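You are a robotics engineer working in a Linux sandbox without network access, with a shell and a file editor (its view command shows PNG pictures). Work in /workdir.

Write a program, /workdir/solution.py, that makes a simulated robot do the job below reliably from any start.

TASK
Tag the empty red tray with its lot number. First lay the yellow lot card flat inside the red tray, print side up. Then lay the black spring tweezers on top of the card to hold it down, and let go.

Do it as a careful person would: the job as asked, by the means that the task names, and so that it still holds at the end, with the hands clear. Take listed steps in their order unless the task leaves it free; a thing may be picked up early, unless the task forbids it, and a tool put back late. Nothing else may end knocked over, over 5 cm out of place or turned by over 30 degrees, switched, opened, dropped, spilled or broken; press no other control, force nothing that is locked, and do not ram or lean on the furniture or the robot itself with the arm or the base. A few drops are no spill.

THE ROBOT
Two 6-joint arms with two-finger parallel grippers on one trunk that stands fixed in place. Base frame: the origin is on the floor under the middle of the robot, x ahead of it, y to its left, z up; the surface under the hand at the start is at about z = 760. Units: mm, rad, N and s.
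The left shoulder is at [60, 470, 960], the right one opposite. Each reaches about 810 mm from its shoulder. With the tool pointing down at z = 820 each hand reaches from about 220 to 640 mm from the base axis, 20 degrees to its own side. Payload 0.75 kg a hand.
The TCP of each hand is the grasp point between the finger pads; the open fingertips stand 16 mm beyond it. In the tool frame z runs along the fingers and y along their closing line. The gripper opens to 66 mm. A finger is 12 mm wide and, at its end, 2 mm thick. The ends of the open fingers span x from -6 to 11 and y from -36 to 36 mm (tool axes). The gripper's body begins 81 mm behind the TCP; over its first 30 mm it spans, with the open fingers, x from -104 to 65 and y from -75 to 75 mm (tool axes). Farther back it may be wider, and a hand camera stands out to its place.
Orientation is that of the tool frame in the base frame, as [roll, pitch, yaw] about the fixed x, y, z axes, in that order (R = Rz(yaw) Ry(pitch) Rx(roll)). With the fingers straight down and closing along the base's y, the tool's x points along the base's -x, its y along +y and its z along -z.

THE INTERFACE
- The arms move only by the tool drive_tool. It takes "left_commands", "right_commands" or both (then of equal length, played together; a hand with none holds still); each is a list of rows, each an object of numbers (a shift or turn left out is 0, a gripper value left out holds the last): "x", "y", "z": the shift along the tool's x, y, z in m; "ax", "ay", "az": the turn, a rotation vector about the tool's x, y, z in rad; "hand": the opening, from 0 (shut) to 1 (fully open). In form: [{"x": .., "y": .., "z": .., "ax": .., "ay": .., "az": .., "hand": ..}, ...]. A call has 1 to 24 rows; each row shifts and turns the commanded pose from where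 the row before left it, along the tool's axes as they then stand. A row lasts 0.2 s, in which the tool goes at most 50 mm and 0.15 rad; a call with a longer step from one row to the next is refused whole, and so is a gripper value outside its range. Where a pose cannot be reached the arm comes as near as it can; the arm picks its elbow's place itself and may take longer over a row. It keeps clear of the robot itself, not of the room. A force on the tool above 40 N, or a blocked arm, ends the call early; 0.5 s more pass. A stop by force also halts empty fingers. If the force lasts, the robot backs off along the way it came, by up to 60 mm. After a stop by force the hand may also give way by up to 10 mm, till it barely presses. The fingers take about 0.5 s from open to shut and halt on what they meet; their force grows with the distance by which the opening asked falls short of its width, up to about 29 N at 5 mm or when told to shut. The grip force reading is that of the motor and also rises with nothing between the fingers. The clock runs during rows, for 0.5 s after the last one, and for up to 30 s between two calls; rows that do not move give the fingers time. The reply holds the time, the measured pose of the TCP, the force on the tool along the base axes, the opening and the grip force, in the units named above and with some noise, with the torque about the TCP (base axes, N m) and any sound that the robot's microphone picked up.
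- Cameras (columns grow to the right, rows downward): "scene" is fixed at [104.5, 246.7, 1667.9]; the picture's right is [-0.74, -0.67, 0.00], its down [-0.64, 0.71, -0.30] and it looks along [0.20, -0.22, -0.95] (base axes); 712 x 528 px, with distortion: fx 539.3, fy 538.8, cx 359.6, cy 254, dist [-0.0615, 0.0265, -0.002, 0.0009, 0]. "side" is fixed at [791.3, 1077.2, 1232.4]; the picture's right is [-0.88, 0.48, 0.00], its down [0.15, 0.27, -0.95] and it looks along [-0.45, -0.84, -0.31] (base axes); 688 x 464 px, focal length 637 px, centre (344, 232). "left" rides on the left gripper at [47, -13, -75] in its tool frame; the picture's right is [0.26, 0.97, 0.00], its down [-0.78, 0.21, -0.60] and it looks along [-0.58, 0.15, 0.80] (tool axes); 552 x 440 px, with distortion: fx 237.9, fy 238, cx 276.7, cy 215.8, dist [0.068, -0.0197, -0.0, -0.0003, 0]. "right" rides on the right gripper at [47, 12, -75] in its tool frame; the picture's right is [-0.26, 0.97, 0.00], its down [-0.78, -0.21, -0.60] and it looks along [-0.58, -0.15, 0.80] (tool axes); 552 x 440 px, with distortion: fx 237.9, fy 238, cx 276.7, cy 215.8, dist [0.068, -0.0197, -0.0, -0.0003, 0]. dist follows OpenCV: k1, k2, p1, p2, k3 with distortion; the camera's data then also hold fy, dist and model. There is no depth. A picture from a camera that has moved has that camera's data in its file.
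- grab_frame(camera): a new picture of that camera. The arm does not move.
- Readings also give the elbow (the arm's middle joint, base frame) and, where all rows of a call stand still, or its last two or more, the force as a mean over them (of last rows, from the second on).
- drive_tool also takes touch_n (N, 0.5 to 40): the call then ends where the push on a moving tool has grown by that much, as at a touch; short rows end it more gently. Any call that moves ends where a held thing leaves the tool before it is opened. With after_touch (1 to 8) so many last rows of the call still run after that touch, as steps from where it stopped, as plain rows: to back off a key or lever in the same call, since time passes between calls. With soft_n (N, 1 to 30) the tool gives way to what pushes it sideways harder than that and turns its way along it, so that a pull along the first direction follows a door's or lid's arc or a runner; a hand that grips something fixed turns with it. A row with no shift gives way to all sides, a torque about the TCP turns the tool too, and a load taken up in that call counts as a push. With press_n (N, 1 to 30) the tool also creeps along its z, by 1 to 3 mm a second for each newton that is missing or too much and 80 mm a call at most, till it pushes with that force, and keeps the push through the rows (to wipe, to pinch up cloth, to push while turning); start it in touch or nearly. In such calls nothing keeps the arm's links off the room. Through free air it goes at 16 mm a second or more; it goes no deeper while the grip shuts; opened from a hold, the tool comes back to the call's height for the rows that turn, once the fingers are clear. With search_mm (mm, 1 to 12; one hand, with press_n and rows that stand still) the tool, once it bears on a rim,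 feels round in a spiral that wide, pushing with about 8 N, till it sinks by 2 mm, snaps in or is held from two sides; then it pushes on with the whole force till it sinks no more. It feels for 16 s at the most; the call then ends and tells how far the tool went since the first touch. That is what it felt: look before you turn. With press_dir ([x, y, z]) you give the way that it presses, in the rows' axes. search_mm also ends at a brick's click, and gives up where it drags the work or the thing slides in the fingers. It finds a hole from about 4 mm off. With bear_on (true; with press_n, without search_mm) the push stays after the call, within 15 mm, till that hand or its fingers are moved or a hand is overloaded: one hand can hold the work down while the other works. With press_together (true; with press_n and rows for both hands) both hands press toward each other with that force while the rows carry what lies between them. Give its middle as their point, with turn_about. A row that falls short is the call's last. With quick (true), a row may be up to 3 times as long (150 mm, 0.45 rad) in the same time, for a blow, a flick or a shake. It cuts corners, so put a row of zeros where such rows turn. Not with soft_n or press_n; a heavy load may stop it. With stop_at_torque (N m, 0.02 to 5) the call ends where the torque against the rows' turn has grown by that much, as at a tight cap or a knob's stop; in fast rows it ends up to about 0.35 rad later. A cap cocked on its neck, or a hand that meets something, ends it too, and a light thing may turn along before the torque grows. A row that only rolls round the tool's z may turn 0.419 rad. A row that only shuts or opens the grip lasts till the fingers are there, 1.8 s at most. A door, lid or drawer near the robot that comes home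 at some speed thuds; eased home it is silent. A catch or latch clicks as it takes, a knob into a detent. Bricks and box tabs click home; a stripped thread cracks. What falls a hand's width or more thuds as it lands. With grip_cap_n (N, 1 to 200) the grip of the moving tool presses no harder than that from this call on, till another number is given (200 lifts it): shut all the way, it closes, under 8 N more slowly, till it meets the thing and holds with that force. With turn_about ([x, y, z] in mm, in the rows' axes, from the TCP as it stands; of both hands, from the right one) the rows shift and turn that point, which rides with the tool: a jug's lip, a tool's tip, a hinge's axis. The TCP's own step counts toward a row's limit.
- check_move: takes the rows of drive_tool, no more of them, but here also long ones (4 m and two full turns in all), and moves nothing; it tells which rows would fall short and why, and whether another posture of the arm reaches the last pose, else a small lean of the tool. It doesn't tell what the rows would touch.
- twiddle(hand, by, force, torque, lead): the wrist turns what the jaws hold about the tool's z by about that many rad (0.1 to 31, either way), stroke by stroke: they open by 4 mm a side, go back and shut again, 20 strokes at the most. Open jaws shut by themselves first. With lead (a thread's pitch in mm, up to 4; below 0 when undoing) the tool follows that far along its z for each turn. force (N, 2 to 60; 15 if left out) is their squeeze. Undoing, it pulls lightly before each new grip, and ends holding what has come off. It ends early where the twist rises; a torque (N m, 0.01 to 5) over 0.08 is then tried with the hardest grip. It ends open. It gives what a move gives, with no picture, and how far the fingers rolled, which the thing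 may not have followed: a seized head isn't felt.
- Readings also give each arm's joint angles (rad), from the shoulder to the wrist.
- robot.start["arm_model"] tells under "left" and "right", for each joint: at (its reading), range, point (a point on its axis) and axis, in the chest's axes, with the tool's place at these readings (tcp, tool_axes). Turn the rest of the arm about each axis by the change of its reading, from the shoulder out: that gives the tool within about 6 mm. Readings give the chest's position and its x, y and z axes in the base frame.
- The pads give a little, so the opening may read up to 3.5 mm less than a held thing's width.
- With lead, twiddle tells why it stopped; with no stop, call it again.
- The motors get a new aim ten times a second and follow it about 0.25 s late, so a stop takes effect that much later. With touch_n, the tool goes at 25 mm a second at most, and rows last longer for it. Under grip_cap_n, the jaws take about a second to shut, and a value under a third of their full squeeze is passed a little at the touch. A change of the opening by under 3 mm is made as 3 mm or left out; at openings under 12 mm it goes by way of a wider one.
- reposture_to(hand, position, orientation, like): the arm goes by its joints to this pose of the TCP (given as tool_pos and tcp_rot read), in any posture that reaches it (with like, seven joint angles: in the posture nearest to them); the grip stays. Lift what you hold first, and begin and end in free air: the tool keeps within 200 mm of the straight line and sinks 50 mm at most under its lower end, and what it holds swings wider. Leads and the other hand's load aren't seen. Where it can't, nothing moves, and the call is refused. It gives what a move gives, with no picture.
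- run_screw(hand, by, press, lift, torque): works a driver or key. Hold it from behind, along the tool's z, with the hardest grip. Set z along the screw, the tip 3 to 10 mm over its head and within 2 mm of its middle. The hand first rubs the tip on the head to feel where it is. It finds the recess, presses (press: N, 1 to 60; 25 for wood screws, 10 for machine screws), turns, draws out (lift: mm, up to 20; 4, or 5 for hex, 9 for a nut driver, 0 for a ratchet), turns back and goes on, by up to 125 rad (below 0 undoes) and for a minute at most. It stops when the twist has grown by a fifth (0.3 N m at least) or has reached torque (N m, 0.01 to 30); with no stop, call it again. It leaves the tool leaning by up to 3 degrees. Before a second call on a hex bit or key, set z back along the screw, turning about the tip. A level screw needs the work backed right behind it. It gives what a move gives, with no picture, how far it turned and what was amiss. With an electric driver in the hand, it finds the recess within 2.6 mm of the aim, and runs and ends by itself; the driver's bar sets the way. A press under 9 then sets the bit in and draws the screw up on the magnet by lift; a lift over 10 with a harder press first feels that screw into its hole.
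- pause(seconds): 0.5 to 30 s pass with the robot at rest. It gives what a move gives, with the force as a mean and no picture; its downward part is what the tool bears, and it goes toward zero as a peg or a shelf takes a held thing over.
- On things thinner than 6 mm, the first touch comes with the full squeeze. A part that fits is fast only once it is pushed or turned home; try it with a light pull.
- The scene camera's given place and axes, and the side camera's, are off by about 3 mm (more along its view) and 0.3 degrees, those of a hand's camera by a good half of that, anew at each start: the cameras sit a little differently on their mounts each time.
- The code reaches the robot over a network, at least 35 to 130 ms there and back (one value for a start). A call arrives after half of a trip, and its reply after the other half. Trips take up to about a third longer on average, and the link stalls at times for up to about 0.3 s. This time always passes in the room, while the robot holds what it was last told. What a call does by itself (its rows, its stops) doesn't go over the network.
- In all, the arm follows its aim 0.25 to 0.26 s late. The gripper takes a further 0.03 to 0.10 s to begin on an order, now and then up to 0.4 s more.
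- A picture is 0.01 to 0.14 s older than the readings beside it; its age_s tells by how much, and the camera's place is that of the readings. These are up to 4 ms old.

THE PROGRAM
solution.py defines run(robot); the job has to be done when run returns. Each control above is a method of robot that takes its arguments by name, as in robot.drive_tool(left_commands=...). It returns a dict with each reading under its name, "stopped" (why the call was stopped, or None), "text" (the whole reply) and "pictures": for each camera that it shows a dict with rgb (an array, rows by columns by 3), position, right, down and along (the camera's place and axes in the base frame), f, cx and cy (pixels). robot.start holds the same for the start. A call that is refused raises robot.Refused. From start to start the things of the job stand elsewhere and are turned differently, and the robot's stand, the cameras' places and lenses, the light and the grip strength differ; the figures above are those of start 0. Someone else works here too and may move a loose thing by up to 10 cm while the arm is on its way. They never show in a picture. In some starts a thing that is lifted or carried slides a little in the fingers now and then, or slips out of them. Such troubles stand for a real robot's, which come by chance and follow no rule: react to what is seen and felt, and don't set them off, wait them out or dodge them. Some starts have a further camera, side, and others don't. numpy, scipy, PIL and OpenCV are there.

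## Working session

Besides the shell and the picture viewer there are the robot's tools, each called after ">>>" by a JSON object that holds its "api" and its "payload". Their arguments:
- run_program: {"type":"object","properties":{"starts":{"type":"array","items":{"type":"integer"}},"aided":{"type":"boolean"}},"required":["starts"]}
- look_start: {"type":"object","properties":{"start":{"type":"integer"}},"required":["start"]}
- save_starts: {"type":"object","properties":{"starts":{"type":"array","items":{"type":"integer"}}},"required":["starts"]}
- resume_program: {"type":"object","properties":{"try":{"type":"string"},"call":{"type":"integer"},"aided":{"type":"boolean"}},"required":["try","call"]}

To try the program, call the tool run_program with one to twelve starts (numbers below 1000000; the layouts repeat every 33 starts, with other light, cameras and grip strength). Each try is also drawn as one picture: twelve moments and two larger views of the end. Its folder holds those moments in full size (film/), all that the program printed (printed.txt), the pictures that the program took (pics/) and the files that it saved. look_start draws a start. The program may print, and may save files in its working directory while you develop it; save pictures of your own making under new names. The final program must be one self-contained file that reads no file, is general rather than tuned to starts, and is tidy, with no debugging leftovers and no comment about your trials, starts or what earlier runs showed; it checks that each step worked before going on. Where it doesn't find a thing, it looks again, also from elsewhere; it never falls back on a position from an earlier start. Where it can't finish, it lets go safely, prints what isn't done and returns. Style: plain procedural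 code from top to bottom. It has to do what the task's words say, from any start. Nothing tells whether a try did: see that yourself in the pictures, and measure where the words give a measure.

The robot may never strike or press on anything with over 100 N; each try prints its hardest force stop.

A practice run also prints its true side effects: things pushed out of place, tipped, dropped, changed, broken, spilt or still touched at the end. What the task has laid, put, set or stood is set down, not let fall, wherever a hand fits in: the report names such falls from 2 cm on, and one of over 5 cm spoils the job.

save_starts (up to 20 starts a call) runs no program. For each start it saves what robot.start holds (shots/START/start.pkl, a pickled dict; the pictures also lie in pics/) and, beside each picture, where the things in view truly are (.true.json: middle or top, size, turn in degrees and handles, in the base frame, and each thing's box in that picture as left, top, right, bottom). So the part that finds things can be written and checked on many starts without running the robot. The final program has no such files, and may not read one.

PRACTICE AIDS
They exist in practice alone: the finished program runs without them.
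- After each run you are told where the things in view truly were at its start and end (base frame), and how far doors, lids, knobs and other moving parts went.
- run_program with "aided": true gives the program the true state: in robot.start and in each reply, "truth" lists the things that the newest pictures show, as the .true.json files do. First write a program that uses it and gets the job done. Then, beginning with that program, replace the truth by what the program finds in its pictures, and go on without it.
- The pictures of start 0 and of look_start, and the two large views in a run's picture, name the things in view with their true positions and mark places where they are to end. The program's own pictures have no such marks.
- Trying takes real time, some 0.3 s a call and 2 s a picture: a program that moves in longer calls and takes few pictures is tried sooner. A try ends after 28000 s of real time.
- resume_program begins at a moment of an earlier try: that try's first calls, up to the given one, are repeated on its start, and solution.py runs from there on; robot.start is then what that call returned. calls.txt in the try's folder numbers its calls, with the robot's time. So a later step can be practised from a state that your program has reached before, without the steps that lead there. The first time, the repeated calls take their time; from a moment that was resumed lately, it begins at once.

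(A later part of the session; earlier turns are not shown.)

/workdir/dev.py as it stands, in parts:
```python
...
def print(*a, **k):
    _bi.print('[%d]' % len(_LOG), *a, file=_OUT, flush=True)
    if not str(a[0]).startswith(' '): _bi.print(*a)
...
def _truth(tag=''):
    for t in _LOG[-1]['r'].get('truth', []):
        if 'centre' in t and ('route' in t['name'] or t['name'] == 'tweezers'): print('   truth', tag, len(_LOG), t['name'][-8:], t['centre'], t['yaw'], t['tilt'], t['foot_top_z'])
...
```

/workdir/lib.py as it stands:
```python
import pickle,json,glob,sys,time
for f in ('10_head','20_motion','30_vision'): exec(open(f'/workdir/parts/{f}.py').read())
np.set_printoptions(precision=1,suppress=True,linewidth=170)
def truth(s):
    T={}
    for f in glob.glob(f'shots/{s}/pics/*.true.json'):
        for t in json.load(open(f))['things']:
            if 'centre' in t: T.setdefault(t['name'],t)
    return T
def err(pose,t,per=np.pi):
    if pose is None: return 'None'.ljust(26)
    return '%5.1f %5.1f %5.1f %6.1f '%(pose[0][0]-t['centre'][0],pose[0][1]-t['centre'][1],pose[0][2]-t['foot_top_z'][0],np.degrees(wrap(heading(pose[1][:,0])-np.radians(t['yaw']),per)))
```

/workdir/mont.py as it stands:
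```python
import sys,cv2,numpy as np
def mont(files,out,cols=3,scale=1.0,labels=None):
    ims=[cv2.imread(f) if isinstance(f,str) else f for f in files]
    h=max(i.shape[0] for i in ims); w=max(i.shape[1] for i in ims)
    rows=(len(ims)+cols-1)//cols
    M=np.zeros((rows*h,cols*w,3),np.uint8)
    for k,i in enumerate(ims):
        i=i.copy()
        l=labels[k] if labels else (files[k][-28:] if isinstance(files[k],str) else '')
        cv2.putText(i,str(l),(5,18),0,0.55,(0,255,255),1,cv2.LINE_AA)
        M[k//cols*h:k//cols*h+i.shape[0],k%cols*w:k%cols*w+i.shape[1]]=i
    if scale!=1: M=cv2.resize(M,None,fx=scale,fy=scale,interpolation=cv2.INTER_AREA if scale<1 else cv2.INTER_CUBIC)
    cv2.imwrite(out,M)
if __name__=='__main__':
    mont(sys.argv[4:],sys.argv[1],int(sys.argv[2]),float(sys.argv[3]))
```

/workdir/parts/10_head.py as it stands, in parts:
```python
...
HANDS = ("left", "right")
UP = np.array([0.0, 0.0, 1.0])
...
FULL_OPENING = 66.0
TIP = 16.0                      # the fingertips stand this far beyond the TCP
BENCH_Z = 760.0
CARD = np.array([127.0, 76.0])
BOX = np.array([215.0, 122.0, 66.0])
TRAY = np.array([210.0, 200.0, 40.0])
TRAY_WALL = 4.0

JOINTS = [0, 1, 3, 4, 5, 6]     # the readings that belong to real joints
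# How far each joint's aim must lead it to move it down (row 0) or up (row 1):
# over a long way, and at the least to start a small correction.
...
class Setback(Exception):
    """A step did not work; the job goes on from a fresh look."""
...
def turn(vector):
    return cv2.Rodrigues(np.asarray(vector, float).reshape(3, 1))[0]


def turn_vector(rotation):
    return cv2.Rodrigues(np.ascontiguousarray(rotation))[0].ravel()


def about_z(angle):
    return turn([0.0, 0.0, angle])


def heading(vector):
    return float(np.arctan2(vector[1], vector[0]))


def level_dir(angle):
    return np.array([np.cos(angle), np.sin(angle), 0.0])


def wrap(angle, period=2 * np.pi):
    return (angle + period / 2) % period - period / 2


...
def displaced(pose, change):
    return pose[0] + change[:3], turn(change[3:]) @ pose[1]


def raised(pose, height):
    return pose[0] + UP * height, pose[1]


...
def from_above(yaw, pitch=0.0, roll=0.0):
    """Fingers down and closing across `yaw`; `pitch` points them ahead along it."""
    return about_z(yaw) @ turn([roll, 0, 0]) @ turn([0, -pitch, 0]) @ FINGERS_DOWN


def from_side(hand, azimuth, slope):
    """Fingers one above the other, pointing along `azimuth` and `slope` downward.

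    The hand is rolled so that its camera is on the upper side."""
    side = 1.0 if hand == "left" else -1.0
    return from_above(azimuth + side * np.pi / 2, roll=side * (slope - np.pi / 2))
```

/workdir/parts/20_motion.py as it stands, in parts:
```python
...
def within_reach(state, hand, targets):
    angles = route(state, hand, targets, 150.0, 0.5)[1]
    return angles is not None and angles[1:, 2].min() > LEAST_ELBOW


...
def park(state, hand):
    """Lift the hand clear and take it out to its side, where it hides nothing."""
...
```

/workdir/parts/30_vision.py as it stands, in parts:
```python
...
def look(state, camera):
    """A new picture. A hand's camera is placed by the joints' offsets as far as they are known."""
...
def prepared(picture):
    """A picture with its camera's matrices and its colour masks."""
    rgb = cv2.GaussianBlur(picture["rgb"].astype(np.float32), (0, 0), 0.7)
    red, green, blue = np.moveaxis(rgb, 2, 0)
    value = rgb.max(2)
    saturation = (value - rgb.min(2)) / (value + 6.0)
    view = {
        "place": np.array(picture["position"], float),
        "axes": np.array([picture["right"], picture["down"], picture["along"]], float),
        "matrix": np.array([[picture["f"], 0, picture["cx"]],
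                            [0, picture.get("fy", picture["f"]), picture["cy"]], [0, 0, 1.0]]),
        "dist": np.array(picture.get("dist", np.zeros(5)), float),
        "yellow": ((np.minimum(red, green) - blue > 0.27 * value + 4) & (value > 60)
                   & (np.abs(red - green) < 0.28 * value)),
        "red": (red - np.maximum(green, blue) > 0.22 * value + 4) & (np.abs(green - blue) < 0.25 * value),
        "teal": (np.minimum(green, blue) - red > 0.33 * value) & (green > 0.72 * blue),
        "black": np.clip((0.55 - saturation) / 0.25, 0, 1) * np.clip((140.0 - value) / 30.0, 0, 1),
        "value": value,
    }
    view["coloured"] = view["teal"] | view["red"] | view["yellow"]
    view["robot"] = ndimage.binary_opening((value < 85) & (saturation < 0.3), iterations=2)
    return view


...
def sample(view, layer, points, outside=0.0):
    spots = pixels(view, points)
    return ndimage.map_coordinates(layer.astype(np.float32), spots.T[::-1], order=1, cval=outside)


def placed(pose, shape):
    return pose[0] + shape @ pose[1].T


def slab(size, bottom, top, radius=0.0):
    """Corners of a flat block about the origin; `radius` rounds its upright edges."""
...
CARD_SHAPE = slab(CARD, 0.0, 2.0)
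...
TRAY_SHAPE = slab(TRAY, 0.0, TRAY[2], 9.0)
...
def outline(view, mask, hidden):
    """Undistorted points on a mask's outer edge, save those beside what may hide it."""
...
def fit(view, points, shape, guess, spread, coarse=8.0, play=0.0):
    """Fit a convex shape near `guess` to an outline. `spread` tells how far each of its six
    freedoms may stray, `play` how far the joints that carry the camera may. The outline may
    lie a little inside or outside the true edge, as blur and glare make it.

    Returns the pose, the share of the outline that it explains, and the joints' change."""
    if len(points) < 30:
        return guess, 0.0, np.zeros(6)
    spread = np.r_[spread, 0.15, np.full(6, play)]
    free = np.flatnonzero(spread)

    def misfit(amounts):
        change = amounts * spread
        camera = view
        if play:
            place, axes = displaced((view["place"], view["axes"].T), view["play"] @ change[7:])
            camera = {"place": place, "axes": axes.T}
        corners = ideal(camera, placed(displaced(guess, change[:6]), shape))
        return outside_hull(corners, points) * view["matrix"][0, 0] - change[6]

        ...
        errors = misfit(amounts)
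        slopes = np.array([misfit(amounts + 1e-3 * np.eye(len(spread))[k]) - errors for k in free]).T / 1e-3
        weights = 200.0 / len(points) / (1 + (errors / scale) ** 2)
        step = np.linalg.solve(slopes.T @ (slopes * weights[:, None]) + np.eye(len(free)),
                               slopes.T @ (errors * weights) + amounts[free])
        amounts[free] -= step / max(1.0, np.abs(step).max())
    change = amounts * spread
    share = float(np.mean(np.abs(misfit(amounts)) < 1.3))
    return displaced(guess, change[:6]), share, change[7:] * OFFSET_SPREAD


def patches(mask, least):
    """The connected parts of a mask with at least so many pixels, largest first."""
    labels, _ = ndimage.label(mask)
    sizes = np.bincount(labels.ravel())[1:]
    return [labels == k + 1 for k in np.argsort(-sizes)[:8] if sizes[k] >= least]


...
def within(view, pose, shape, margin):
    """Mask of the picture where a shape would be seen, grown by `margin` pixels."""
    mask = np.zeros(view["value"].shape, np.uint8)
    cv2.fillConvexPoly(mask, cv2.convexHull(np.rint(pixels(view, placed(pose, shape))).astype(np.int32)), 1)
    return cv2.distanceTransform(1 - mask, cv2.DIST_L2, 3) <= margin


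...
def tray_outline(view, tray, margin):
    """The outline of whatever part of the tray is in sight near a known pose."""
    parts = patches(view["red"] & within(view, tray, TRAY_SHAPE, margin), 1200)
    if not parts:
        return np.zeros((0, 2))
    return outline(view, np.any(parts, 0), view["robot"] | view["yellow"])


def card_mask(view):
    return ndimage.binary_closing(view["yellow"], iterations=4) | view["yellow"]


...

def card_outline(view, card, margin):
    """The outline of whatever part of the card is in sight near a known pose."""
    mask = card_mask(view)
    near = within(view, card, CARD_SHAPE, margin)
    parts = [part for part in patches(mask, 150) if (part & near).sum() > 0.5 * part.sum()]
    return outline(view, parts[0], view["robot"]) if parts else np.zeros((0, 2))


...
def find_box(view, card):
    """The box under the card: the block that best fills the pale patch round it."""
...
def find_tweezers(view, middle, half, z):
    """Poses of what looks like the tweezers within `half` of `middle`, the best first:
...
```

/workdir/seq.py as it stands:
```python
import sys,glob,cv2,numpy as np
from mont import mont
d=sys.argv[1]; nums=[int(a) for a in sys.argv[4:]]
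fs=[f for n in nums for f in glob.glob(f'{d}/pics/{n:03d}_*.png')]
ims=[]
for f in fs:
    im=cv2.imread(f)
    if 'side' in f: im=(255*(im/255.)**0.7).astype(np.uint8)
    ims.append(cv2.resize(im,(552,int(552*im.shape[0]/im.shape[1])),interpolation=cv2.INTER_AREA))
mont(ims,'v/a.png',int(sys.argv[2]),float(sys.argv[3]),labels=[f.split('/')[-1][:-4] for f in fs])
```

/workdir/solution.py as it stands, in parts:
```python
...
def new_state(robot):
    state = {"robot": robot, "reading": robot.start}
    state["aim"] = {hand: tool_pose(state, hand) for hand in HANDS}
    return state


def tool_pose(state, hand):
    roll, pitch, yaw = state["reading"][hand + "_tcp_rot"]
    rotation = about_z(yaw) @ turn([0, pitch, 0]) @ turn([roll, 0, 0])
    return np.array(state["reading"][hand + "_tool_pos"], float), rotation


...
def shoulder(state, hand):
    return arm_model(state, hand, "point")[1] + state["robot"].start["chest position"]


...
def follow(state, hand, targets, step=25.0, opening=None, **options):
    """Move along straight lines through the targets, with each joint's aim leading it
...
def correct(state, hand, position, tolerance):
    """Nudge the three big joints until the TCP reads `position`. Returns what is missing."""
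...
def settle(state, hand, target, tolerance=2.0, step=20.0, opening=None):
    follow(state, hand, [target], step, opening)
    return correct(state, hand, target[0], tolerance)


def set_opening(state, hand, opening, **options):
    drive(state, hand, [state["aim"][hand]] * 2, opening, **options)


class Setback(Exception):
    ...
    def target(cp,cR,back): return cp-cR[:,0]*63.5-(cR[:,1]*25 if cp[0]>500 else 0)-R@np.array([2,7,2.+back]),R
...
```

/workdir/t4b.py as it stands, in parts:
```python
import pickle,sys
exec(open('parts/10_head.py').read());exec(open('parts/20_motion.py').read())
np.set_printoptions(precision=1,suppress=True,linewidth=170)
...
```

```bash
cd /workdir; python3 - <<'E'
p='parts/30_vision.py'; s=open(p).read()
s=s.replace('''`spread` tells how far each of its six
    freedoms may stray, `play` how far the joints that carry the camera may.''','''`spread` tells how far it may stray along
    and about its own axes, `play` how far the joints that carry the camera may.''')
s=s.replace("placed(displaced(guess, change[:6]), shape))\n        return outside","placed(moved(guess, change), shape))\n        return outside")
s=s.replace("return displaced(guess, change[:6]), share, change[7:]","return moved(guess, change), share, change[7:]")
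s=s.replace('''def card_outline(view, card, margin):
    """The outline of whatever part of the card is in sight near a known pose."""
    mask = card_mask(view)
    near = within(view, card, CARD_SHAPE, margin)
    parts = [part for part in patches(mask, 150) if (part & near).sum() > 0.5 * part.sum()]
    return outline(view, parts[0], view["robot"]) if parts else np.zeros((0, 2))
''','''def card_outline(view, card, margin, hidden):
    """The outline of whatever part of the card is in sight near a known pose."""
    near = within(view, card, CARD_SHAPE, margin)
    parts = [part for part in patches(card_mask(view), 150) if (part & near).sum() > 0.5 * part.sum()]
    return outline(view, np.any(parts, 0), hidden) if parts else np.zeros((0, 2))
''')
s=s.replace('''    view["robot"] = nd''','''    view["grey"] = ndimage.binary_opening(~view["coloured"], iterations=2)
    view["robot"] = nd''')
open(p,'w').write(s)
p='parts/10_head.py'; s=open(p).read()
s=s.replace('''def raised(''','''def moved(pose, change):
    """The pose shifted along and turned about its own axes."""
    return pose[0] + pose[1] @ change[:3], pose[1] @ turn(change[3:6])


def relative(frame, pose):
    return frame[1].T @ (pose[0] - frame[0]), frame[1].T @ pose[1]


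def attached(frame, pose):
    return frame[0] + frame[1] @ pose[0], frame[1] @ pose[1]


def raised(''')
s=s.replace("TRAY_WALL = 4.0\n","TRAY_WALL = 4.0\nBOX_TOP = BENCH_Z + BOX[2]\nTRAY_FLOOR = BENCH_Z + TRAY_WALL\n")
open(p,'w').write(s)
E
cat > parts/40_job.py <<'E'


# ------------------------------------------------------- surveying the bench

def search(state, finder):
    """What the finder makes of the scene picture, or else of views from the hands."""
    for hand in HANDS:
        park(state, hand)
    for _ in range(2):
        view = look(state, "scene")
        found = finder(view)
        if found is not None:
            return found, view
    for hand, y in (("left", 300.0), ("left", 80.0), ("right", -150.0)):
        follow(state, hand, [(np.array([330.0, y, 1040.0]), from_above(0.0, -0.25))], 40.0, FULL_OPENING)
        view = look(state, hand)
        park(state, hand)
        found = finder(view)
        if found is not None:
            return found, view
    return None, None


def facing(pose, way):
    """The same pose of a symmetric thing, with its x axis more or less along `way`."""
    return pose if pose[1][:, 0] @ way > 0 else (pose[0], pose[1] @ about_z(np.pi))


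def level_card(view, card, points, z):
    """The card's pose if it lay level at this height, and how well that fits."""
    ray = card[0] - view["place"]
    guess = view["place"] + ray * (z - view["place"][2]) / ray[2], about_z(heading(card[1][:, 0]))
    return fit(view, points, CARD_SHAPE, guess, [20, 20, 0, 0, 0, 0.2], 4.0)[:2]


def room_in_tray(tray, points):
    """How far the points keep from the tray's walls, at the least."""
    local = (points - tray[0]) @ tray[1]
    return float((TRAY[:2] / 2 - TRAY_WALL - np.abs(local[:, :2])).min())


def survey(state):
    """Find the tray and the card, and tell what the card lies on."""
    tray, _ = search(state, find_tray)
    if tray is None:
        raise Setback("the red tray is not to be seen")
    found, view = search(state, find_card)
    if found is None:
        raise Setback("the yellow card is not to be seen")
    scene = {"tray": tray, "card": found[0], "on": None}
    card, share = level_card(view, *found, TRAY_FLOOR)
    print("survey tray", tray[0], round(np.degrees(heading(tray[1][:, 0]))), "card", found[0][0], "room %.1f share %.2f" % (room_in_tray(tray, placed(card, CARD_SHAPE)), share))  #DEV
    if room_in_tray(tray, placed(card, CARD_SHAPE)) > 0:
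        return dict(scene, card=card, on="tray")
    card, _ = level_card(view, *found, BOX_TOP)
    box = find_box(view, card)
    if box is not None and (np.abs(relative(box, card)[0][:2]) < BOX[:2] / 2).all():
        box = facing(box, box[0] - shoulder(state, "left"))
        return dict(scene, card=facing(card, box[1][:, 0]), box=box, on="box")
    return scene


def sight(state, hand, view, points, shape, guess, play, limit):
    """Learn from a hand's picture of a known thing how the hand stands to it.
    Returns the thing's pose, or None where the picture shows it more than `limit` off."""
    before = guess[0] - tool_pose(state, hand)[0]
    pose, share, change = fit(view, points, shape, guess, [2.5, 2.5, 0, 0, 0, 0.012], 1.5 * limit, play)
    state["offsets"][hand] += change
    off = np.linalg.norm(pose[0] - tool_pose(state, hand)[0] - before)
    print("  sight", hand, len(points), "share %.2f off %.1f" % (share, off), "thing", pose[0] - guess[0], "offsets", np.degrees(state["offsets"][hand]))  #DEV
    if share < 0.6 or off > limit:
        state["offsets"][hand] -= change
        return None
    return pose


def sight_card(state, hand, card, play, limit, hidden="robot"):
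    view = look(state, hand)
    points = card_outline(view, card, 2.5 * limit, view[hidden])
    pose = sight(state, hand, view, points, CARD_SHAPE, card, play, limit)
    if pose is None:
        raise Setback("the card is no longer where it was")
    return pose


def check_card_unmoved(state, card):
    view = look(state, "scene")
    points = card_outline(view, card, 60, view["robot"])
    pose, share, _ = fit(view, points, CARD_SHAPE, card, [30, 30, 0, 0, 0, 0.2], 20.0)
    print("  unmoved?", pose[0] - card[0], share)  #DEV
    if share > 0.6 and np.linalg.norm(pose[0] - card[0]) > 6:
        raise Setback("the card has been moved")


# ------------------------------------------------------------ sliding the card

def overhang(box, card):
    """How far the middle of the card's near end stands out over the box's near end."""
    end = card[0] - card[1][:, 0] * CARD[0] / 2
    return float((box[0] - end) @ box[1][:, 0] - BOX[0] / 2)


def tip_depth(rotation, opening):
    """How far the lowest corner of the fingertips lies below the TCP."""
    corners = np.array([[x, y * (opening / 2 + 2), TIP] for x in (-6, 11) for y in (-1, 1)])
    return float(-(corners @ rotation[2]).min())


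def touch_down(state, hand, target, beyond, step=6.0):
    """Lower the hand onto what is to stop it at `target`, aiming `beyond` that.
    Returns by how much it was held back."""
    follow(state, hand, [raised(target, -beyond)], step)
    held = tool_pose(state, hand)[0][2] - (target[0][2] - beyond)
    print("  touch", tool_pose(state, hand)[0] - target[0], "held %.1f" % held, state["reading"][hand + "_wrist_force"])  #DEV
    return held


def slide_card(state, card, goal, hand):
    """Press two fingertips on the card and slide it to the goal."""
    spread, pitch = 40.0, np.radians(28)
    outward = heading(card[0] - shoulder(state, hand))
    across = outward + wrap(heading(card[1][:, 1]) - outward, np.pi)
    rotation = from_above(across, pitch)
    contact = card[0] + UP * 2 + 18 * card[1][:, 0]
    lowest = rotation @ np.array([11.0, 0.0, TIP])
    grip = relative(card, (contact - lowest, rotation))
    follow(state, hand, [raised(attached(card, grip), 80)], 40.0, spread)
    card = sight_card(state, hand, card, 1.0, 30)
    settle(state, hand, raised(attached(card, grip), 25), 3.0)
    card = sight_card(state, hand, card, 0.5, 10)
    touch_down(state, hand, attached(card, grip), 8.0)
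    follow(state, hand, [raised(attached(goal, grip), -8)], 8.0)
    print("  slid", tool_pose(state, hand)[0] - attached(goal, grip)[0], state["reading"][hand + "_wrist_force"])  #DEV
    follow(state, hand, [raised(tool_pose(state, hand), 40)], 10.0)


# ------------------------------------------------------------- moving the card

GRASP_SLOPE = np.radians(33)
CARD_GAP = 36.0
CARD_BITE = np.array([2.0, 7.0, 2.0])       # where the card's edge is to lie between the open fingers
# The way down into the tray: the fingertips' height over its floor, the fingers' slope
# in degrees, how far they have drawn back, and their opening.
LAYING = [(70, 36, 0, 0), (50, 37, 0, 0), (36, 42, 0, 0), (25, 50, 0, 0), (17, 58, 0, 14), (12, 67, 6, 20)]


def card_grasp(card, skew, back=0.0):
    """The left hand's pose for the card's near end. A skewed hand takes it nearer to its corner."""
    rotation = from_side("left", heading(card[1][:, 0]) + skew, GRASP_SLOPE)
    edge = placed(card, np.array([-CARD[0] / 2, -45.0 * skew, 1.0]))
    return edge - rotation @ (CARD_BITE + [0, 0, back]), rotation


def grasp_skew(state, card):
    for skew in np.radians([0, 10, -10, 20, -20, 30, -30]):
        if within_reach(state, "left", [raised(card_grasp(card, skew, 70), 35), card_grasp(card, skew, -15)]):
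            return skew
    return None


def take_card(state, card, skew):
    """Pinch the overhanging end and lift it, turning the card about its far end.
    Returns the card's pose in the tool frame."""
    follow(state, "left", [raised(card_grasp(card, skew, 70), 35)], 38.0, CARD_GAP)
    card = sight_card(state, "left", card, 1.0, 32)
    settle(state, "left", card_grasp(card, skew, 28), 2.5)
    check_card_unmoved(state, card)
    card = sight_card(state, "left", card, 0.5, 10)
    grasp = card_grasp(card, skew)
    settle(state, "left", grasp, 1.5, 8.0)
    card = sight_card(state, "left", card, 0.3, 6)
    grasp = card_grasp(card, skew)
    correct(state, "left", grasp[0], 2.0)
    print("  at card: edge", relative(tool_pose(state, "left"), (placed(card, np.array([-CARD[0] / 2, -45.0 * skew, 1.0])), card[1]))[0])  #DEV
    set_opening(state, "left", 0.0, grip_cap_n=200)
    ahead = level_dir(heading(grasp[1][:, 2]))
    pinch = grasp[0] + grasp[1] @ CARD_BITE
    length = ((placed(card, CARD_SHAPE) - pinch) @ ahead).max()
    arc = [(grasp[0] + length * (UP * np.sin(angle) + ahead * (1 - np.cos(angle))), grasp[1])
           for angle in np.linspace(0, GRASP_SLOPE, 5)[1:]]
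    follow(state, "left", arc + [raised(arc[-1], 18)], 12.0)
    tipped = turn(np.cross(UP, ahead) * GRASP_SLOPE)
    return CARD_BITE * [1, 0, 1] + grasp[1].T @ tipped @ (card[0] - pinch), grasp[1].T @ tipped @ card[1]


def check_card_held(state, held):
    """See that the card is in the hand. Returns its pose in the tool frame."""
    view = look(state, "scene")
    tool = tool_pose(state, "left")
    card = attached(tool, held)
    pinch = (tool[0] + tool[1] @ [0, 0, TIP], card[1])
    middle = relative(pinch, card)[0]
    pose, share, _ = fit(view, card_outline(view, card, 20, view["robot"]), CARD_SHAPE + middle, pinch,
                         [5, 5, 1, 0.03, 0.1, 0.2], 10.0)
    held = relative(tool, (placed(pose, middle), pose[1]))
    print("  held", held[0], np.degrees(turn_vector(card[1].T @ pose[1])), "share %.2f" % share)  #DEV
    if share < 0.6:
        raise Setback("the card is not in the hand")
    return held


def laying_way(tray, held, azimuth):
    """The hand's poses over the tray and down into it, for a card pointing along `azimuth`."""
    ahead, side = level_dir(azimuth), from_side("left", azimuth, 0.0)[:, 0]
    local = placed(held, CARD_SHAPE) - [0, 0, TIP]
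    corners = np.outer(local[:, 2], ahead) + np.outer(local[:, 0], side)
    tips = np.r_[tray[0][:2], TRAY_FLOOR] - corners.mean(0)
    while room_in_tray(tray, tips + ahead + corners) > 13:
        tips = tips + ahead
    length = local[:, 2].max()
    hover = (length * np.sin(np.radians(LAYING[0][1])) + TRAY[2] + 22, LAYING[0][1], 0, 0)
    way = []
    for height, slope, back, _ in [hover] + LAYING:
        rotation = from_side("left", azimuth, np.radians(slope))
        lean = min(height / length, np.sin(np.radians(slope)))
        forth = 0.5 * length * (1 - np.sqrt(1 - lean ** 2)) - back
        way.append((tips + UP * height + ahead * forth - TIP * rotation[:, 2], rotation))
    return way


def laying_azimuth(state, tray, held):
    """A way to point the card: along the tray's sides if the arm reaches so, and turned little."""
    now = heading(tool_pose(state, "left")[1][:, 2])
    square = now + wrap(heading(tray[1][:, 0]) - now, np.pi / 2)
    for azimuth in ([square] if square > now - 0.3 else []) + list(now + np.radians(np.arange(0, 61, 10))):
        way = laying_way(tray, held, azimuth)
        if within_reach(state, "left", way + [raised(way[-1], 60)]):
            return azimuth
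    raise Setback("the tray is out of reach")


def lay_card(state, tray, held):
    """Carry the card over the tray, set its far end on the floor and let the near end down."""
    azimuth = laying_azimuth(state, tray, held)
    hover = laying_way(tray, held, azimuth)[0]
    start = tool_pose(state, "left")
    follow(state, "left", [(np.r_[hover[0][:2], max(hover[0][2], start[0][2])], hover[1]), hover], 25.0)
    view = look(state, "left")
    seen = sight(state, "left", view, tray_outline(view, tray, 40), TRAY_SHAPE, tray, 0.5, 15)
    held = check_card_held(state, held)
    way = laying_way(seen or tray, held, azimuth)
    print("lay", round(np.degrees(azimuth)), seen is not None)  #DEV
    settle(state, "left", way[1], 3.0, 14.0)
    for pose, (_, _, _, opening) in zip(way[2:], LAYING[1:]):
        follow(state, "left", [pose], 6.0, opening, grip_cap_n=8)
        print("  laying", tool_pose(state, "left")[0] - pose[0], state["reading"]["left_width"], state["reading"]["left_gripper_force"], state["reading"]["left_wrist_force"])  #DEV
        look(state, "left"); _truth()  #DEV
    follow(state, "left", [raised(way[-1], 60)], 15.0, grip_cap_n=200)


def move_card(state, scene):
    if scene["on"] != "box":
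        raise Setback("the card lies where it cannot be taken")
    box, card = scene["box"], scene["card"]
    skew = grasp_skew(state, card)
    askew = abs(wrap(heading(card[1][:, 0]) - heading(box[1][:, 0])))
    print("card: overhang %.1f askew %.1f skew" % (overhang(box, card), np.degrees(askew)), skew)  #DEV
    if skew is None or overhang(box, card) - 38 * np.sin(askew) < 10:
        goal = placed(box, np.array([(CARD[0] - BOX[0]) / 2 - 24, 0.0, BOX[2]])), box[1]
        slide_card(state, card, goal, "right")
        return
    lay_card(state, scene["tray"], take_card(state, card, skew))


# --------------------------------------------------------- moving the tweezers

TWEEZERS_GAP = 24.0
TWEEZERS_HOLD = np.array([-8.0, 0.0, 0.0])      # the widest place, about where they balance


def tweezers_grasp(tweezers, way, pitch, roll):
    """The hand's pose with the fingertips on the ground at both sides of the tweezers."""
    rotation = from_above(heading(tweezers[1][:, 0]) + way, pitch, roll)
    spot = placed(tweezers, TWEEZERS_HOLD) - rotation @ np.array([2.5, 0.0, TIP])
    return np.r_[spot[:2], tweezers[0][2] + tip_depth(rotation, TWEEZERS_GAP)], rotation


def clearance(view, tweezers, grasp):
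    """How far the open fingers keep from anything that may stand on the bench, in mm."""
    clutter = ndimage.binary_opening(~view["teal"] & ~within(view, tweezers, slab(np.array([150.0, 16.0]), 0, 20), 2))
    scale = np.linalg.norm(grasp[0] - view["place"]) / view["matrix"][0, 0]
    room = (ndimage.distance_transform_edt(~clutter) - ndimage.distance_transform_edt(clutter)) * scale
    points = placed(grasp, np.array([[2.5 + x * (8 + 0.3 * up), y * (TWEEZERS_GAP / 2 + 2 + 0.5 * up), TIP - up]
                                     for up in (0, 20, 40, 52) for x in (-1, 0, 1) for y in (-1, 1)]))
    ground = np.c_[points[:, :2], np.full(len(points), BENCH_Z)]
    return float(np.maximum(sample(view, room, points, 50.0), sample(view, room, ground, 50.0)).min())


def tweezers_rest(card, way):
    """The tweezers' pose along the middle of the card."""
    return card[0] + UP * 2, card[1] @ about_z(way)


def plan_tweezers(state, view, tweezers, card):
    """The way round and the leans in which the left hand reaches both the tweezers and the card."""
    plans = []
    for pitch in np.radians([0, 14, 26]):
        for way in (0.0, np.pi):
            for roll in np.radians([0, 8, -8, 16, -16, 24, -24]):
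                grasp = tweezers_grasp(tweezers, way, pitch, roll)
                cost = (max(0.0, 10 - clearance(view, tweezers, grasp)) + 12 * abs(roll) + 8 * pitch
                        + 0.5 * abs(wrap(heading(-grasp[1][:, 0]) - heading(grasp[0] - shoulder(state, "left")))))
                plans.append((cost, way, pitch, roll))
    for cost, way, pitch, roll in sorted(plans):
        grasp = tweezers_grasp(tweezers, way, pitch, roll)
        for rest_way in (0.0, np.pi):
            rest = tweezers_grasp(tweezers_rest(facing(card, tweezers[1][:, 0]), rest_way), way, pitch, 0.0)
            if within_reach(state, "left", [raised(grasp, 100), grasp, raised(grasp, 100), raised(rest, 90), rest]):
                print("plan %.1f" % cost, np.degrees([way, pitch, roll, rest_way]), "clear %.1f" % clearance(view, tweezers, grasp))  #DEV
                return (heading(-grasp[1][:, 0]), pitch, roll), heading(-rest[1][:, 0])
    raise Setback("the tweezers are out of reach")


def grasp_along(tweezers, yaw, pitch, roll):
    way = 0.0 if tweezers[1][:, 0] @ level_dir(yaw) > 0 else np.pi
    return tweezers_grasp(tweezers, way, pitch, roll)


def sight_tweezers(state, tweezers, half):
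    found = find_tweezers(look(state, "left"), tweezers[0], (half, half), tweezers[0][2])
    if not found or abs(wrap(heading(found[0][1][:, 0]) - heading(tweezers[1][:, 0]), np.pi)) > 0.3:
        raise Setback("the tweezers are not where they seemed to be")
    print("  tweezers seen", found[0][0] - tweezers[0], np.degrees(heading(found[0][1][:, 0])))  #DEV
    return np.r_[found[0][0][:2], tweezers[0][2]], found[0][1]


def take_tweezers(state, tweezers, lean):
    """Pinch the tweezers across both legs and lift them. Returns their pose in the tool frame."""
    follow(state, "left", [raised(grasp_along(tweezers, *lean), 110)], 40.0, 50.0)
    tweezers = sight_tweezers(state, tweezers, 40)
    settle(state, "left", raised(grasp_along(tweezers, *lean), 62), 2.5, 20.0, TWEEZERS_GAP)
    tweezers = sight_tweezers(state, tweezers, 24)
    settle(state, "left", raised(grasp_along(tweezers, *lean), 22), 1.5, 12.0)
    tweezers = sight_tweezers(state, tweezers, 20)
    grasp = grasp_along(tweezers, *lean)
    for beyond in (8.0, 16.0, 24.0):
        if touch_down(state, "left", grasp, beyond) > 4:
            break
    set_opening(state, "left", 0.0, grip_cap_n=200)
    tool = tool_pose(state, "left")
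    print("tweezers width", state["reading"]["left_width"], tool[0] - grasp[0])  #DEV
    follow(state, "left", [raised(tool, 25), raised(tool, 90)], 15.0)
    check_tweezers_held(state)


def check_tweezers_held(state):
    if not 3.0 < state["reading"]["left_width"] < 14.0:
        raise Setback("the tweezers are not in the hand")


def lay_tweezers(state, card, points_ahead, yaw, pitch):
    def rest_pose():
        rest = facing(tweezers_rest(card, 0.0), level_dir(yaw) * (1 if points_ahead else -1))
        return grasp_along(rest, yaw, pitch, 0.0)
    follow(state, "left", [raised(rest_pose(), 85)], 25.0)
    check_tweezers_held(state)
    card = sight_card(state, "left", card, 0.5, 22, "grey")
    settle(state, "left", raised(rest_pose(), 25), 3.0, 15.0)
    for beyond in (6.0, 14.0, 22.0):
        if touch_down(state, "left", rest_pose(), beyond) > 3.5:
            break
    check_tweezers_held(state)
    set_opening(state, "left", TWEEZERS_GAP)
    tool = tool_pose(state, "left")
    follow(state, "left", [raised(tool, 25), raised(tool, 80)], 15.0)


def tweezers_on_card(view, card):
    found = find_tweezers(view, card[0], (70, 70), TRAY_FLOOR + 2)
    return [pose for pose in found if (np.abs(relative(card, pose)[0][:2]) < CARD / 2 - 12).all()]


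def move_tweezers(state, scene):
    found, view = search(state, lambda view: find_tweezers(view, np.array([450.0, 0.0, 0.0]), (195, 560), BENCH_Z) or None)
    if found is None:
        raise Setback("the tweezers are not to be seen")
    tweezers = found[0]
    lean, yaw = plan_tweezers(state, view, tweezers, scene["card"])
    take_tweezers(state, tweezers, lean)
    lay_tweezers(state, scene["card"], True, yaw, lean[1])


# --------------------------------------------------------------------- the job

def run(robot):
    state = new_state(robot)
    for _ in range(5):
        try:
            scene = survey(state)
            if scene["on"] != "tray":
                move_card(state, scene)
            elif not tweezers_on_card(look(state, "scene"), scene["card"]):
                move_tweezers(state, scene)
            else:
                print("The card lies in the tray and the tweezers lie on it.")
                return
        except Setback as setback:
            print("Setback:", setback)
    print("Not done.")
E
cat > build.sh <<'E'
cd /workdir; cat parts/[1-9]0_*.py dev.py > solution.py; python3 -c "import ast;ast.parse(open('solution.py').read())" && python3 -m pyflakes solution.py 2>/dev/null
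E
sh build.sh; sed -i "s/for f in ('10_head','20_motion','30_vision'): exec(open(f'\/workdir\/parts\/{f}.py').read())/for f in sorted(glob.glob('\/workdir\/parts\/*.py')): exec(open(f).read())/" lib.py; head -3 lib.py
```

```text
import pickle,json,glob,sys,time
for f in sorted(glob.glob('/workdir/parts/*.py')): exec(open(f).read())
np.set_printoptions(precision=1,suppress=True,linewidth=170)
```

>>> {"api": "run_program", "payload": {"starts": [16], "aided": true}}

```text
start 16: the program ran to its end; ended at 103 s after 70 calls; force stops 0; side effects: none; picture: runs/009_start16/film.png
truly, at the start (base frame, mm): lot 041 route card middle [420.0, -133.0, 827.0], turned -90.0 degrees; red reject tray top [365.0, 80.0, 764.0], turned -28.0 degrees; tweezers middle [301.0, 275.0, 761.0], turned -174.0 degrees; bench lamp switch middle [542.0, -80.0, 1090.0], turned to 12.0 degrees (shut -12.0, open 12.0); red reject tray middle [365.0, 80.0, 780.0], turned -28.0 degrees; tweezer leg middle [305.0, 275.0, 770.0], turned to 10.6 degrees (shut 11.0, open 0.0); box of nitrile gloves middle [420.0, -193.0, 793.0], turned -90.0 degrees; tare key middle [528.0, 110.0, 786.0], slid to -0.0 (shut 0.0, open 2.0); bench scale middle [650.0, 190.0, 786.0], turned -90.0 degrees; circuit board panel middle [365.0, -435.0, 769.0], turned 179.0 degrees
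truly, at the end (base frame, mm): lot 041 route card middle [366.0, 61.0, 765.0], turned -90.0 degrees; red reject tray top [365.0, 80.0, 764.0], turned -28.0 degrees; tweezers middle [301.0, 275.0, 761.0], turned -174.0 degrees; red reject tray middle [365.0, 80.0, 780.0], turned -28.0 degrees; tare key middle [528.0, 110.0, 786.0], slid to -0.0 (shut 0.0, open 2.0); tweezer leg middle [305.0, 275.0, 770.0], turned to 10.6 degrees (shut 11.0, open 0.0); bench scale middle [650.0, 190.0, 786.0], turned -90.0 degrees; plastic separator sheet middle [429.0, -601.0, 800.0], turned -90.0 degrees; cardboard cover sheet middle [466.0, -571.0, 803.0], turned -90.0 degrees; box of nitrile gloves middle [420.0, -193.0, 793.0], turned -90.0 degrees; plastic separator sheet middle [448.0, -606.0, 779.0], turned -90.0 degrees; circuit board panel middle [365.0, -435.0, 769.0], turned 179.0 degrees; bench lamp switch middle [542.0, -80.0, 1090.0], turned to 12.0 degrees (shut -12.0, open 12.0); circuit board panel middle [540.0, -435.0, 769.0], turned 180.0 degrees
truly, parts that move: bench lamp switch turns from -12 (shut) to 12 (open) degrees: 12 at the start, 12 to 12 on the way, 12 at the end; tweezer leg turns from 11 (shut) to 0 (open) degrees: 10.6 at the start, 10.6 to 10.6 on the way, 10.6 at the end; tare key slides from 0 (shut) to 2 (open) mm: -0 at the start, -0 to -0 on the way, -0 at the end
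survey tray [364.18  79.26 760.  ] 152 card [ 418.81 -134.52  822.03] room -160.1 share 0.75
card: overhang 17.9 askew 0.1 skew 0.0
Setback: the card is no longer where it was
survey tray [364.13  79.26 760.  ] 152 card [ 401.67 -221.23  814.22] room -247.7 share 0.80
card: overhang -65.8 askew 1.3 skew 0.17453292519943295
survey tray [364.12  79.28 760.  ] 152 card [ 417.01 -173.29  816.79] room -196.0 share 0.80
card: overhang -19.5 askew 0.5 skew 0.0
survey tray [364.16  79.27 760.  ] 152 card [ 423.49 -141.32  822.97] room -164.5 share 0.78
card: overhang 10.1 askew 0.4 skew 0.0
survey tray [364.16  79.27 760.  ] 152 card [ 422.96 -131.21  822.17] room -154.8 share 0.74
card: overhang 21.4 askew 0.1 skew 0.0
lay -90 False
Not done.
```

```bash
cd /workdir; cut -c1-190 runs/009_start16/trace.txt; ls runs/009_start16/pics/*.png | sed 's/.*\///' | tr '\n' ' '
```

```text
[4] survey tray [364.18  79.26 760.  ] 152 card [ 418.81 -134.52  822.03] room -160.1 share 0.75
[4] card: overhang 17.9 askew 0.1 skew 0.0
[6]   sight left 303 share 0.98 off 17.8 thing [-0.19 -3.22  0.  ] offsets [-1.47 -0.28  0.08  4.5   0.94 -0.62]
[7]    correct [421.19 -51.74 849.21] [ 1.08  0.62 -1.38] [-12.0, 13.4, 5.2]
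[8]   unmoved? [-15.63 -59.35   0.  ] 0.5422077922077922
[9]   sight left 264 share 0.02 off 7.8 thing [-0.12 -1.42  0.  ] offsets [-1.65 -0.37  0.01  1.52  0.26 -2.16]
[9] Setback: the card is no longer where it was
[12] survey tray [364.13  79.26 760.  ] 152 card [ 401.67 -221.23  814.22] room -247.7 share 0.80
[12] card: overhang -65.8 askew 1.3 skew 0.17453292519943295
[14]   sight right 357 share 0.98 off 4.2 thing [ 0.18 -0.02  0.  ] offsets [ 0.31 -0.05 -0.01  0.17 -0.62 -0.72]
[15]    correct [ 406.78 -234.51  872.29] [-0.41 -1.05  0.07] [0.5, 1.4, 7.1]
[16]   sight right 622 share 0.95 off 2.5 thing [3.51 1.55 0.  ] offsets [ 0.36  0.13  0.24 -1.05 -1.53  0.21]
[17]   touch [-0.56  1.28 -2.67] held 5.3 [-6.1, -3.3, 9.9]
[18]   slid [ 3.04  0.97 -2.28] [-9.6, -12.6, 6.2]
[22] survey tray [364.12  79.28 760.  ] 152 card [ 417.01 -173.29  816.79] room -196.0 share 0.80
[22] card: overhang -19.5 askew 0.5 skew 0.0
[24]   sight right 372 share 0.96 off 3.9 thing [0.8  0.99 0.  ] offsets [ 0.39 -0.22  0.46 -0.21 -1.3  -0.24]
[25]    correct [ 421.76 -187.16  872.29] [-1.99 -0.21  0.02] [1.1, 1.6, 7.0]
[26]   sight right 622 share 0.94 off 1.2 thing [1.42 1.13 0.  ] offsets [ 0.39 -0.11  0.57 -0.63 -1.82  0.22]
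[27]   touch [ 0.77 -0.13 -2.71] held 5.3 [-5.9, -2.9, 13.0]
[28]   slid [ 3.34  0.51 -2.4 ] [-6.4, -12.6, 6.6]
[32] survey tray [364.16  79.27 760.  ] 152 card [ 423.49 -141.32  822.97] room -164.5 share 0.78
[32] card: overhang 10.1 askew 0.4 skew 0.0
[34]   sight right 371 share 0.96 off 2.2 thing [0.35 0.95 0.  ] offsets [ 0.32 -0.33  0.74 -0.09 -1.79 -0.43]
[35]    correct [ 426.59 -157.46  872.29] [-0.94 -1.1  -1.72] [1.7, 1.9, 6.5]
[36]   sight right 612 share 0.94 off 0.9 thing [1.44 0.09 0.  ] offsets [ 0.4  -0.25  0.81 -0.72 -1.99 -0.04]
[37]   touch [ 0.64 -1.02 -2.58] held 5.4 [-3.3, -1.6, 11.7]
[38]   slid [ 3.88  0.58 -2.08] [-7.8, -13.9, 6.1]
[42] survey tray [364.16  79.27 760.  ] 152 card [ 422.96 -131.21  822.17] room -154.8 share 0.74
[42] card: overhang 21.4 askew 0.1 skew 0.0
[44]   sight left 229 share 1.00 off 2.2 thing [ 0.21 -0.45  0.  ] offsets [-1.59 -0.53  0.17  3.79  1.1  -0.16]
[45]    correct [426.09 -45.73 849.21] [ 1.05 -1.44 -1.1 ] [-10.8, 12.9, 6.0]
[46]   unmoved? [-0.21  0.42  0.  ] 1.0
[47]   sight left 313 share 0.92 off 1.8 thing [ 0.34 -1.46  0.  ] offsets [-1.67 -0.34  0.22  4.51  1.24 -0.65]
[48]    correct [426.28 -70.67 833.96] [ 0.32 -0.37 -2.53] [-13.1, 15.2, 6.0]
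[49]    correct [426.28 -70.67 833.96] [ 1.38 -0.8  -2.25] [-0.8, 2.3, -4.7]
[50]    correct [426.28 -70.67 833.96] [ 1.36 -0.89 -2.06] [6.3, -6.7, -7.1]
[51]   sight left 416 share 0.84 off 0.4 thing [ 0.5  -0.16  0.  ] offsets [-1.65 -0.3   0.19  4.64  1.18 -0.91]
[51]    correct [426.89 -70.83 833.96] [ 0.86 -1.03 -2.11] [6.3, -6.7, -7.1]
[52]    correct [426.89 -70.83 833.96] [-0.86  0.13 -2.43] [15.6, -16.0, -10.2]
[53]    correct [426.89 -70.83 833.96] [-0.75 -0.27 -0.82] [14.8, -15.7, -10.0]
[53]   at card: edge [1.28 6.45 1.38]
[57]   sight left 123 share 0.98 off 19.7 thing [-7.14  7.83  0.  ] offsets [-1.68 -0.01 -0.72  5.27 -0.53 -2.15]
[58]   held [ 3.24  0.61 62.47] [ 0.02 -0.61 -1.36] share 1.00
[58] lay -90 False
[59]    correct [367.67 118.06 843.4 ] [ 1.04 -1.61  1.45] [-9.6, 7.9, 5.6]
[60]   laying [-0.12 -0.85  1.66] 2.3 10.3 [-0.1, 0.0, 6.1]
[61]    truth  61 ute card [364.0, 68.0, 793.0] -91.0 28 [762.0, 823.0]
[61]    truth  61 tweezers [301.0, 275.0, 761.0] -174.0 0 [760.0, 762.0]
[62]   laying [ 1.71 -1.94  3.  ] 4.4 8.2 [-5.5, 6.8, 6.5]
[63]    truth  63 ute card [366.0, 67.0, 786.0] -91.0 21 [762.0, 810.0]
[63]    truth  63 tweezers [301.0, 275.0, 761.0] -174.0 0 [760.0, 762.0]
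[64]   laying [ 1.29 -1.48  0.89] 7.6 8.0 [-3.1, 4.4, -2.5]
[65]    truth  65 ute card [366.0, 65.0, 779.0] -91.0 15 [762.0, 797.0]
[65]    truth  65 tweezers [301.0, 275.0, 761.0] -174.0 0 [760.0, 762.0]
[66]   laying [ 0.61 -1.57  1.18] 13.7 0.0 [-8.4, 9.2, 5.1]
[67]    truth  67 ute card [367.0, 61.0, 773.0] -91.0 9 [762.0, 785.0]
[67]    truth  67 tweezers [301.0, 275.0, 761.0] -174.0 0 [760.0, 762.0]
[68]   laying [ 0.35 -0.54  1.08] 19.6 0.0 [-9.8, 10.7, 2.9]
[69]    truth  69 ute card [366.0, 61.0, 765.0] -90.0 0 [764.0, 766.0]
[69]    truth  69 tweezers [301.0, 275.0, 761.0] -174.0 0 [760.0, 762.0]
[70] Not done.
000_left.png 000_right.png 000_scene.png 000_side.png 004_scene.png 005_scene.png 007_left.png 010_scene.png 011_left.png 014_scene.png 015_scene.png 017_right.png 020_right.png 027_scene.png 028_scene.png 030_right.png 033_right.png 039_scene.png 040_scene.png 042_right.png 045_right.png 051_scene.png 052_scene.png 054_left.png 057_scene.png 058_left.png 062_left.png 070_left.png 071_scene.png 074_left.png 077_left.png 079_left.png 081_left.png 083_left.png 
```

View /workdir/runs/009_start16/film.png

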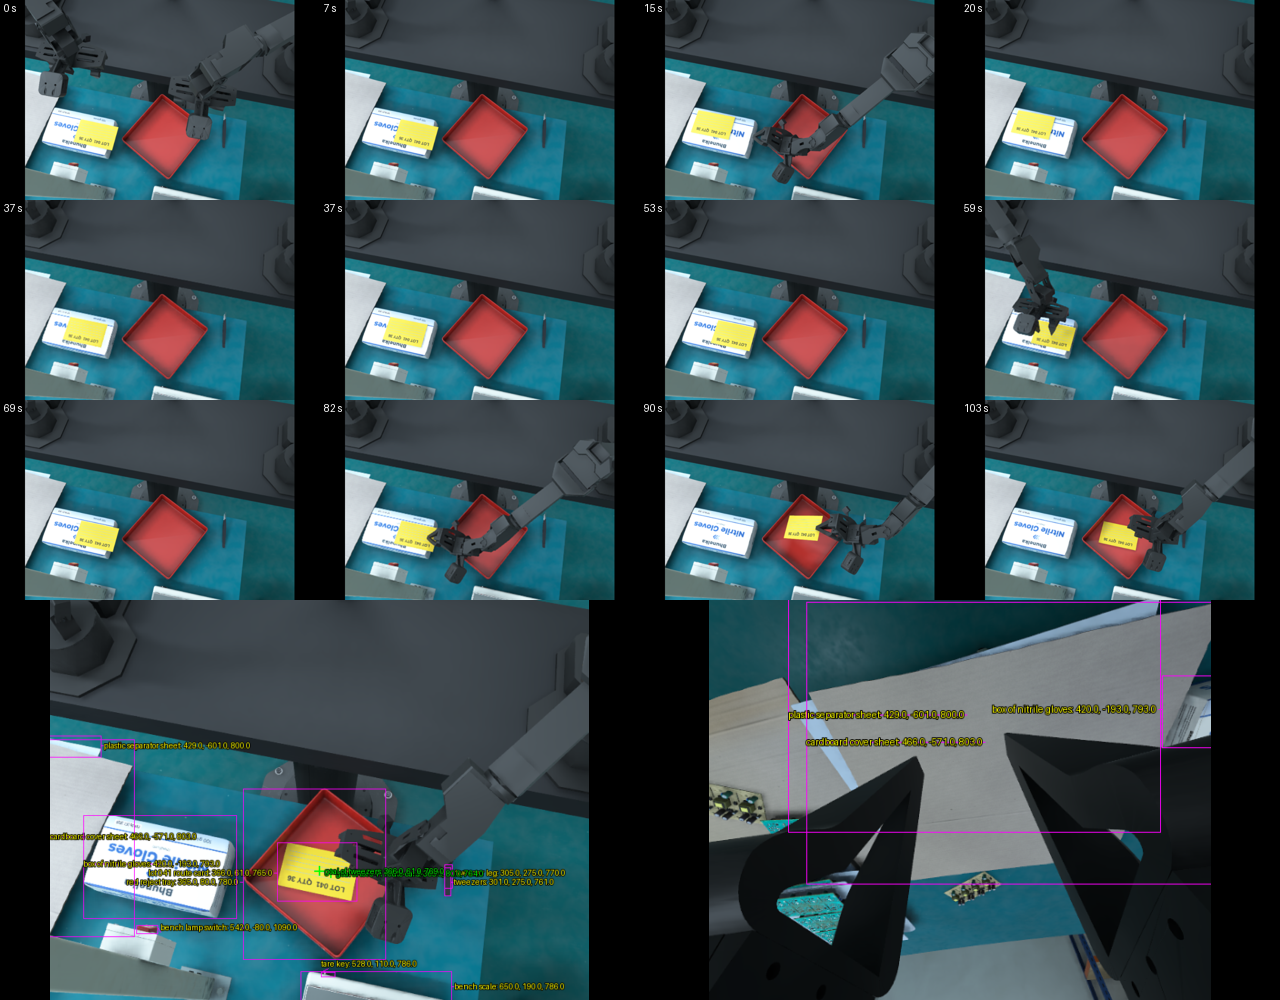

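```bash
cd /workdir; cat > tl.py <<'E'
import pickle,sys,numpy as np
d=pickle.load(open(sys.argv[1]+'/log.pkl','rb')); h=sys.argv[2]; name=sys.argv[3]
for k in range(int(sys.argv[4]),min(len(d['log']),int(sys.argv[5]))+1):
    l=d['log'][k-1]; r=l['r']
    t=[(t['centre'],t['yaw'],t['tilt']) for t in r.get('truth',[]) if t['name'].endswith(name) and 'size' in t and 'centre' in t]
    if l['call']=='grab_frame': print(k,'  pic',l['args']['camera'],t)
    else: print(k,r['clock'],len(l['args'].get(h+'_commands',[])),r[h+'_tool_pos'],r[h+'_wrist_force'],r[h+'_width'],r[h+'_gripper_force'],t,r['stopped'] or '')
E
python3 tl.py runs/009_start16 right card 15 29; python3 seq.py runs/009_start16 3 0.8 20 62 70 77 81 83
```

```text
15 25.5 5 [407.1, -239.7, 871.7] [0.5, 1.4, 7.1] 40.1 0.1 [([405.0, -215.0, 827.0], -89.0, 0)] 
16   pic right [([405.0, -215.0, 827.0], -89.0, 0)]
17 27.9 8 [410.0, -237.3, 845.3] [-6.1, -3.3, 9.9] 40.1 0.6 [([406.0, -215.0, 826.0], -89.0, 0)] 
18 31.2 13 [424.6, -149.3, 845.7] [-9.6, -12.6, 6.2] 40.3 0.8 [([419.0, -170.0, 827.0], -90.0, 0)] 
19 33.0 6 [424.9, -147.1, 888.2] [0.4, 0.1, -9.5] 40.1 0.1 [([419.0, -169.0, 827.0], -90.0, 0)] 
20 36.8 16 [256.4, -595.4, 1048.4] [-7.2, 6.5, -7.1] 40.1 0.0 [([419.0, -169.0, 827.0], -90.0, 0)] 
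21   pic scene [([419.0, -169.0, 827.0], -90.0, 0)]
22   pic scene [([419.0, -169.0, 827.0], -90.0, 0)]
23 41.0 14 [420.0, -191.9, 929.1] [-8.3, -9.7, 1.7] 40.1 0.0 [([419.0, -169.0, 827.0], -90.0, 0)] 
24   pic right [([419.0, -169.0, 827.0], -90.0, 0)]
25 42.8 5 [421.6, -192.1, 872.1] [1.1, 1.6, 7.0] 40.1 0.0 [([419.0, -169.0, 827.0], -90.0, 0)] 
26   pic right [([419.0, -169.0, 827.0], -90.0, 0)]
27 45.2 8 [425.7, -191.9, 845.3] [-5.9, -2.9, 13.0] 40.1 0.8 [([422.0, -168.0, 827.0], -90.0, 0)] 
28 47.5 8 [426.7, -149.9, 845.6] [-6.4, -12.6, 6.6] 40.5 0.9 [([424.0, -141.0, 827.0], -90.0, 0)] 
29 49.3 6 [425.4, -147.5, 887.0] [-0.1, 0.1, -8.8] 40.1 0.0 [([424.0, -140.0, 827.0], -90.0, 0)] 
```

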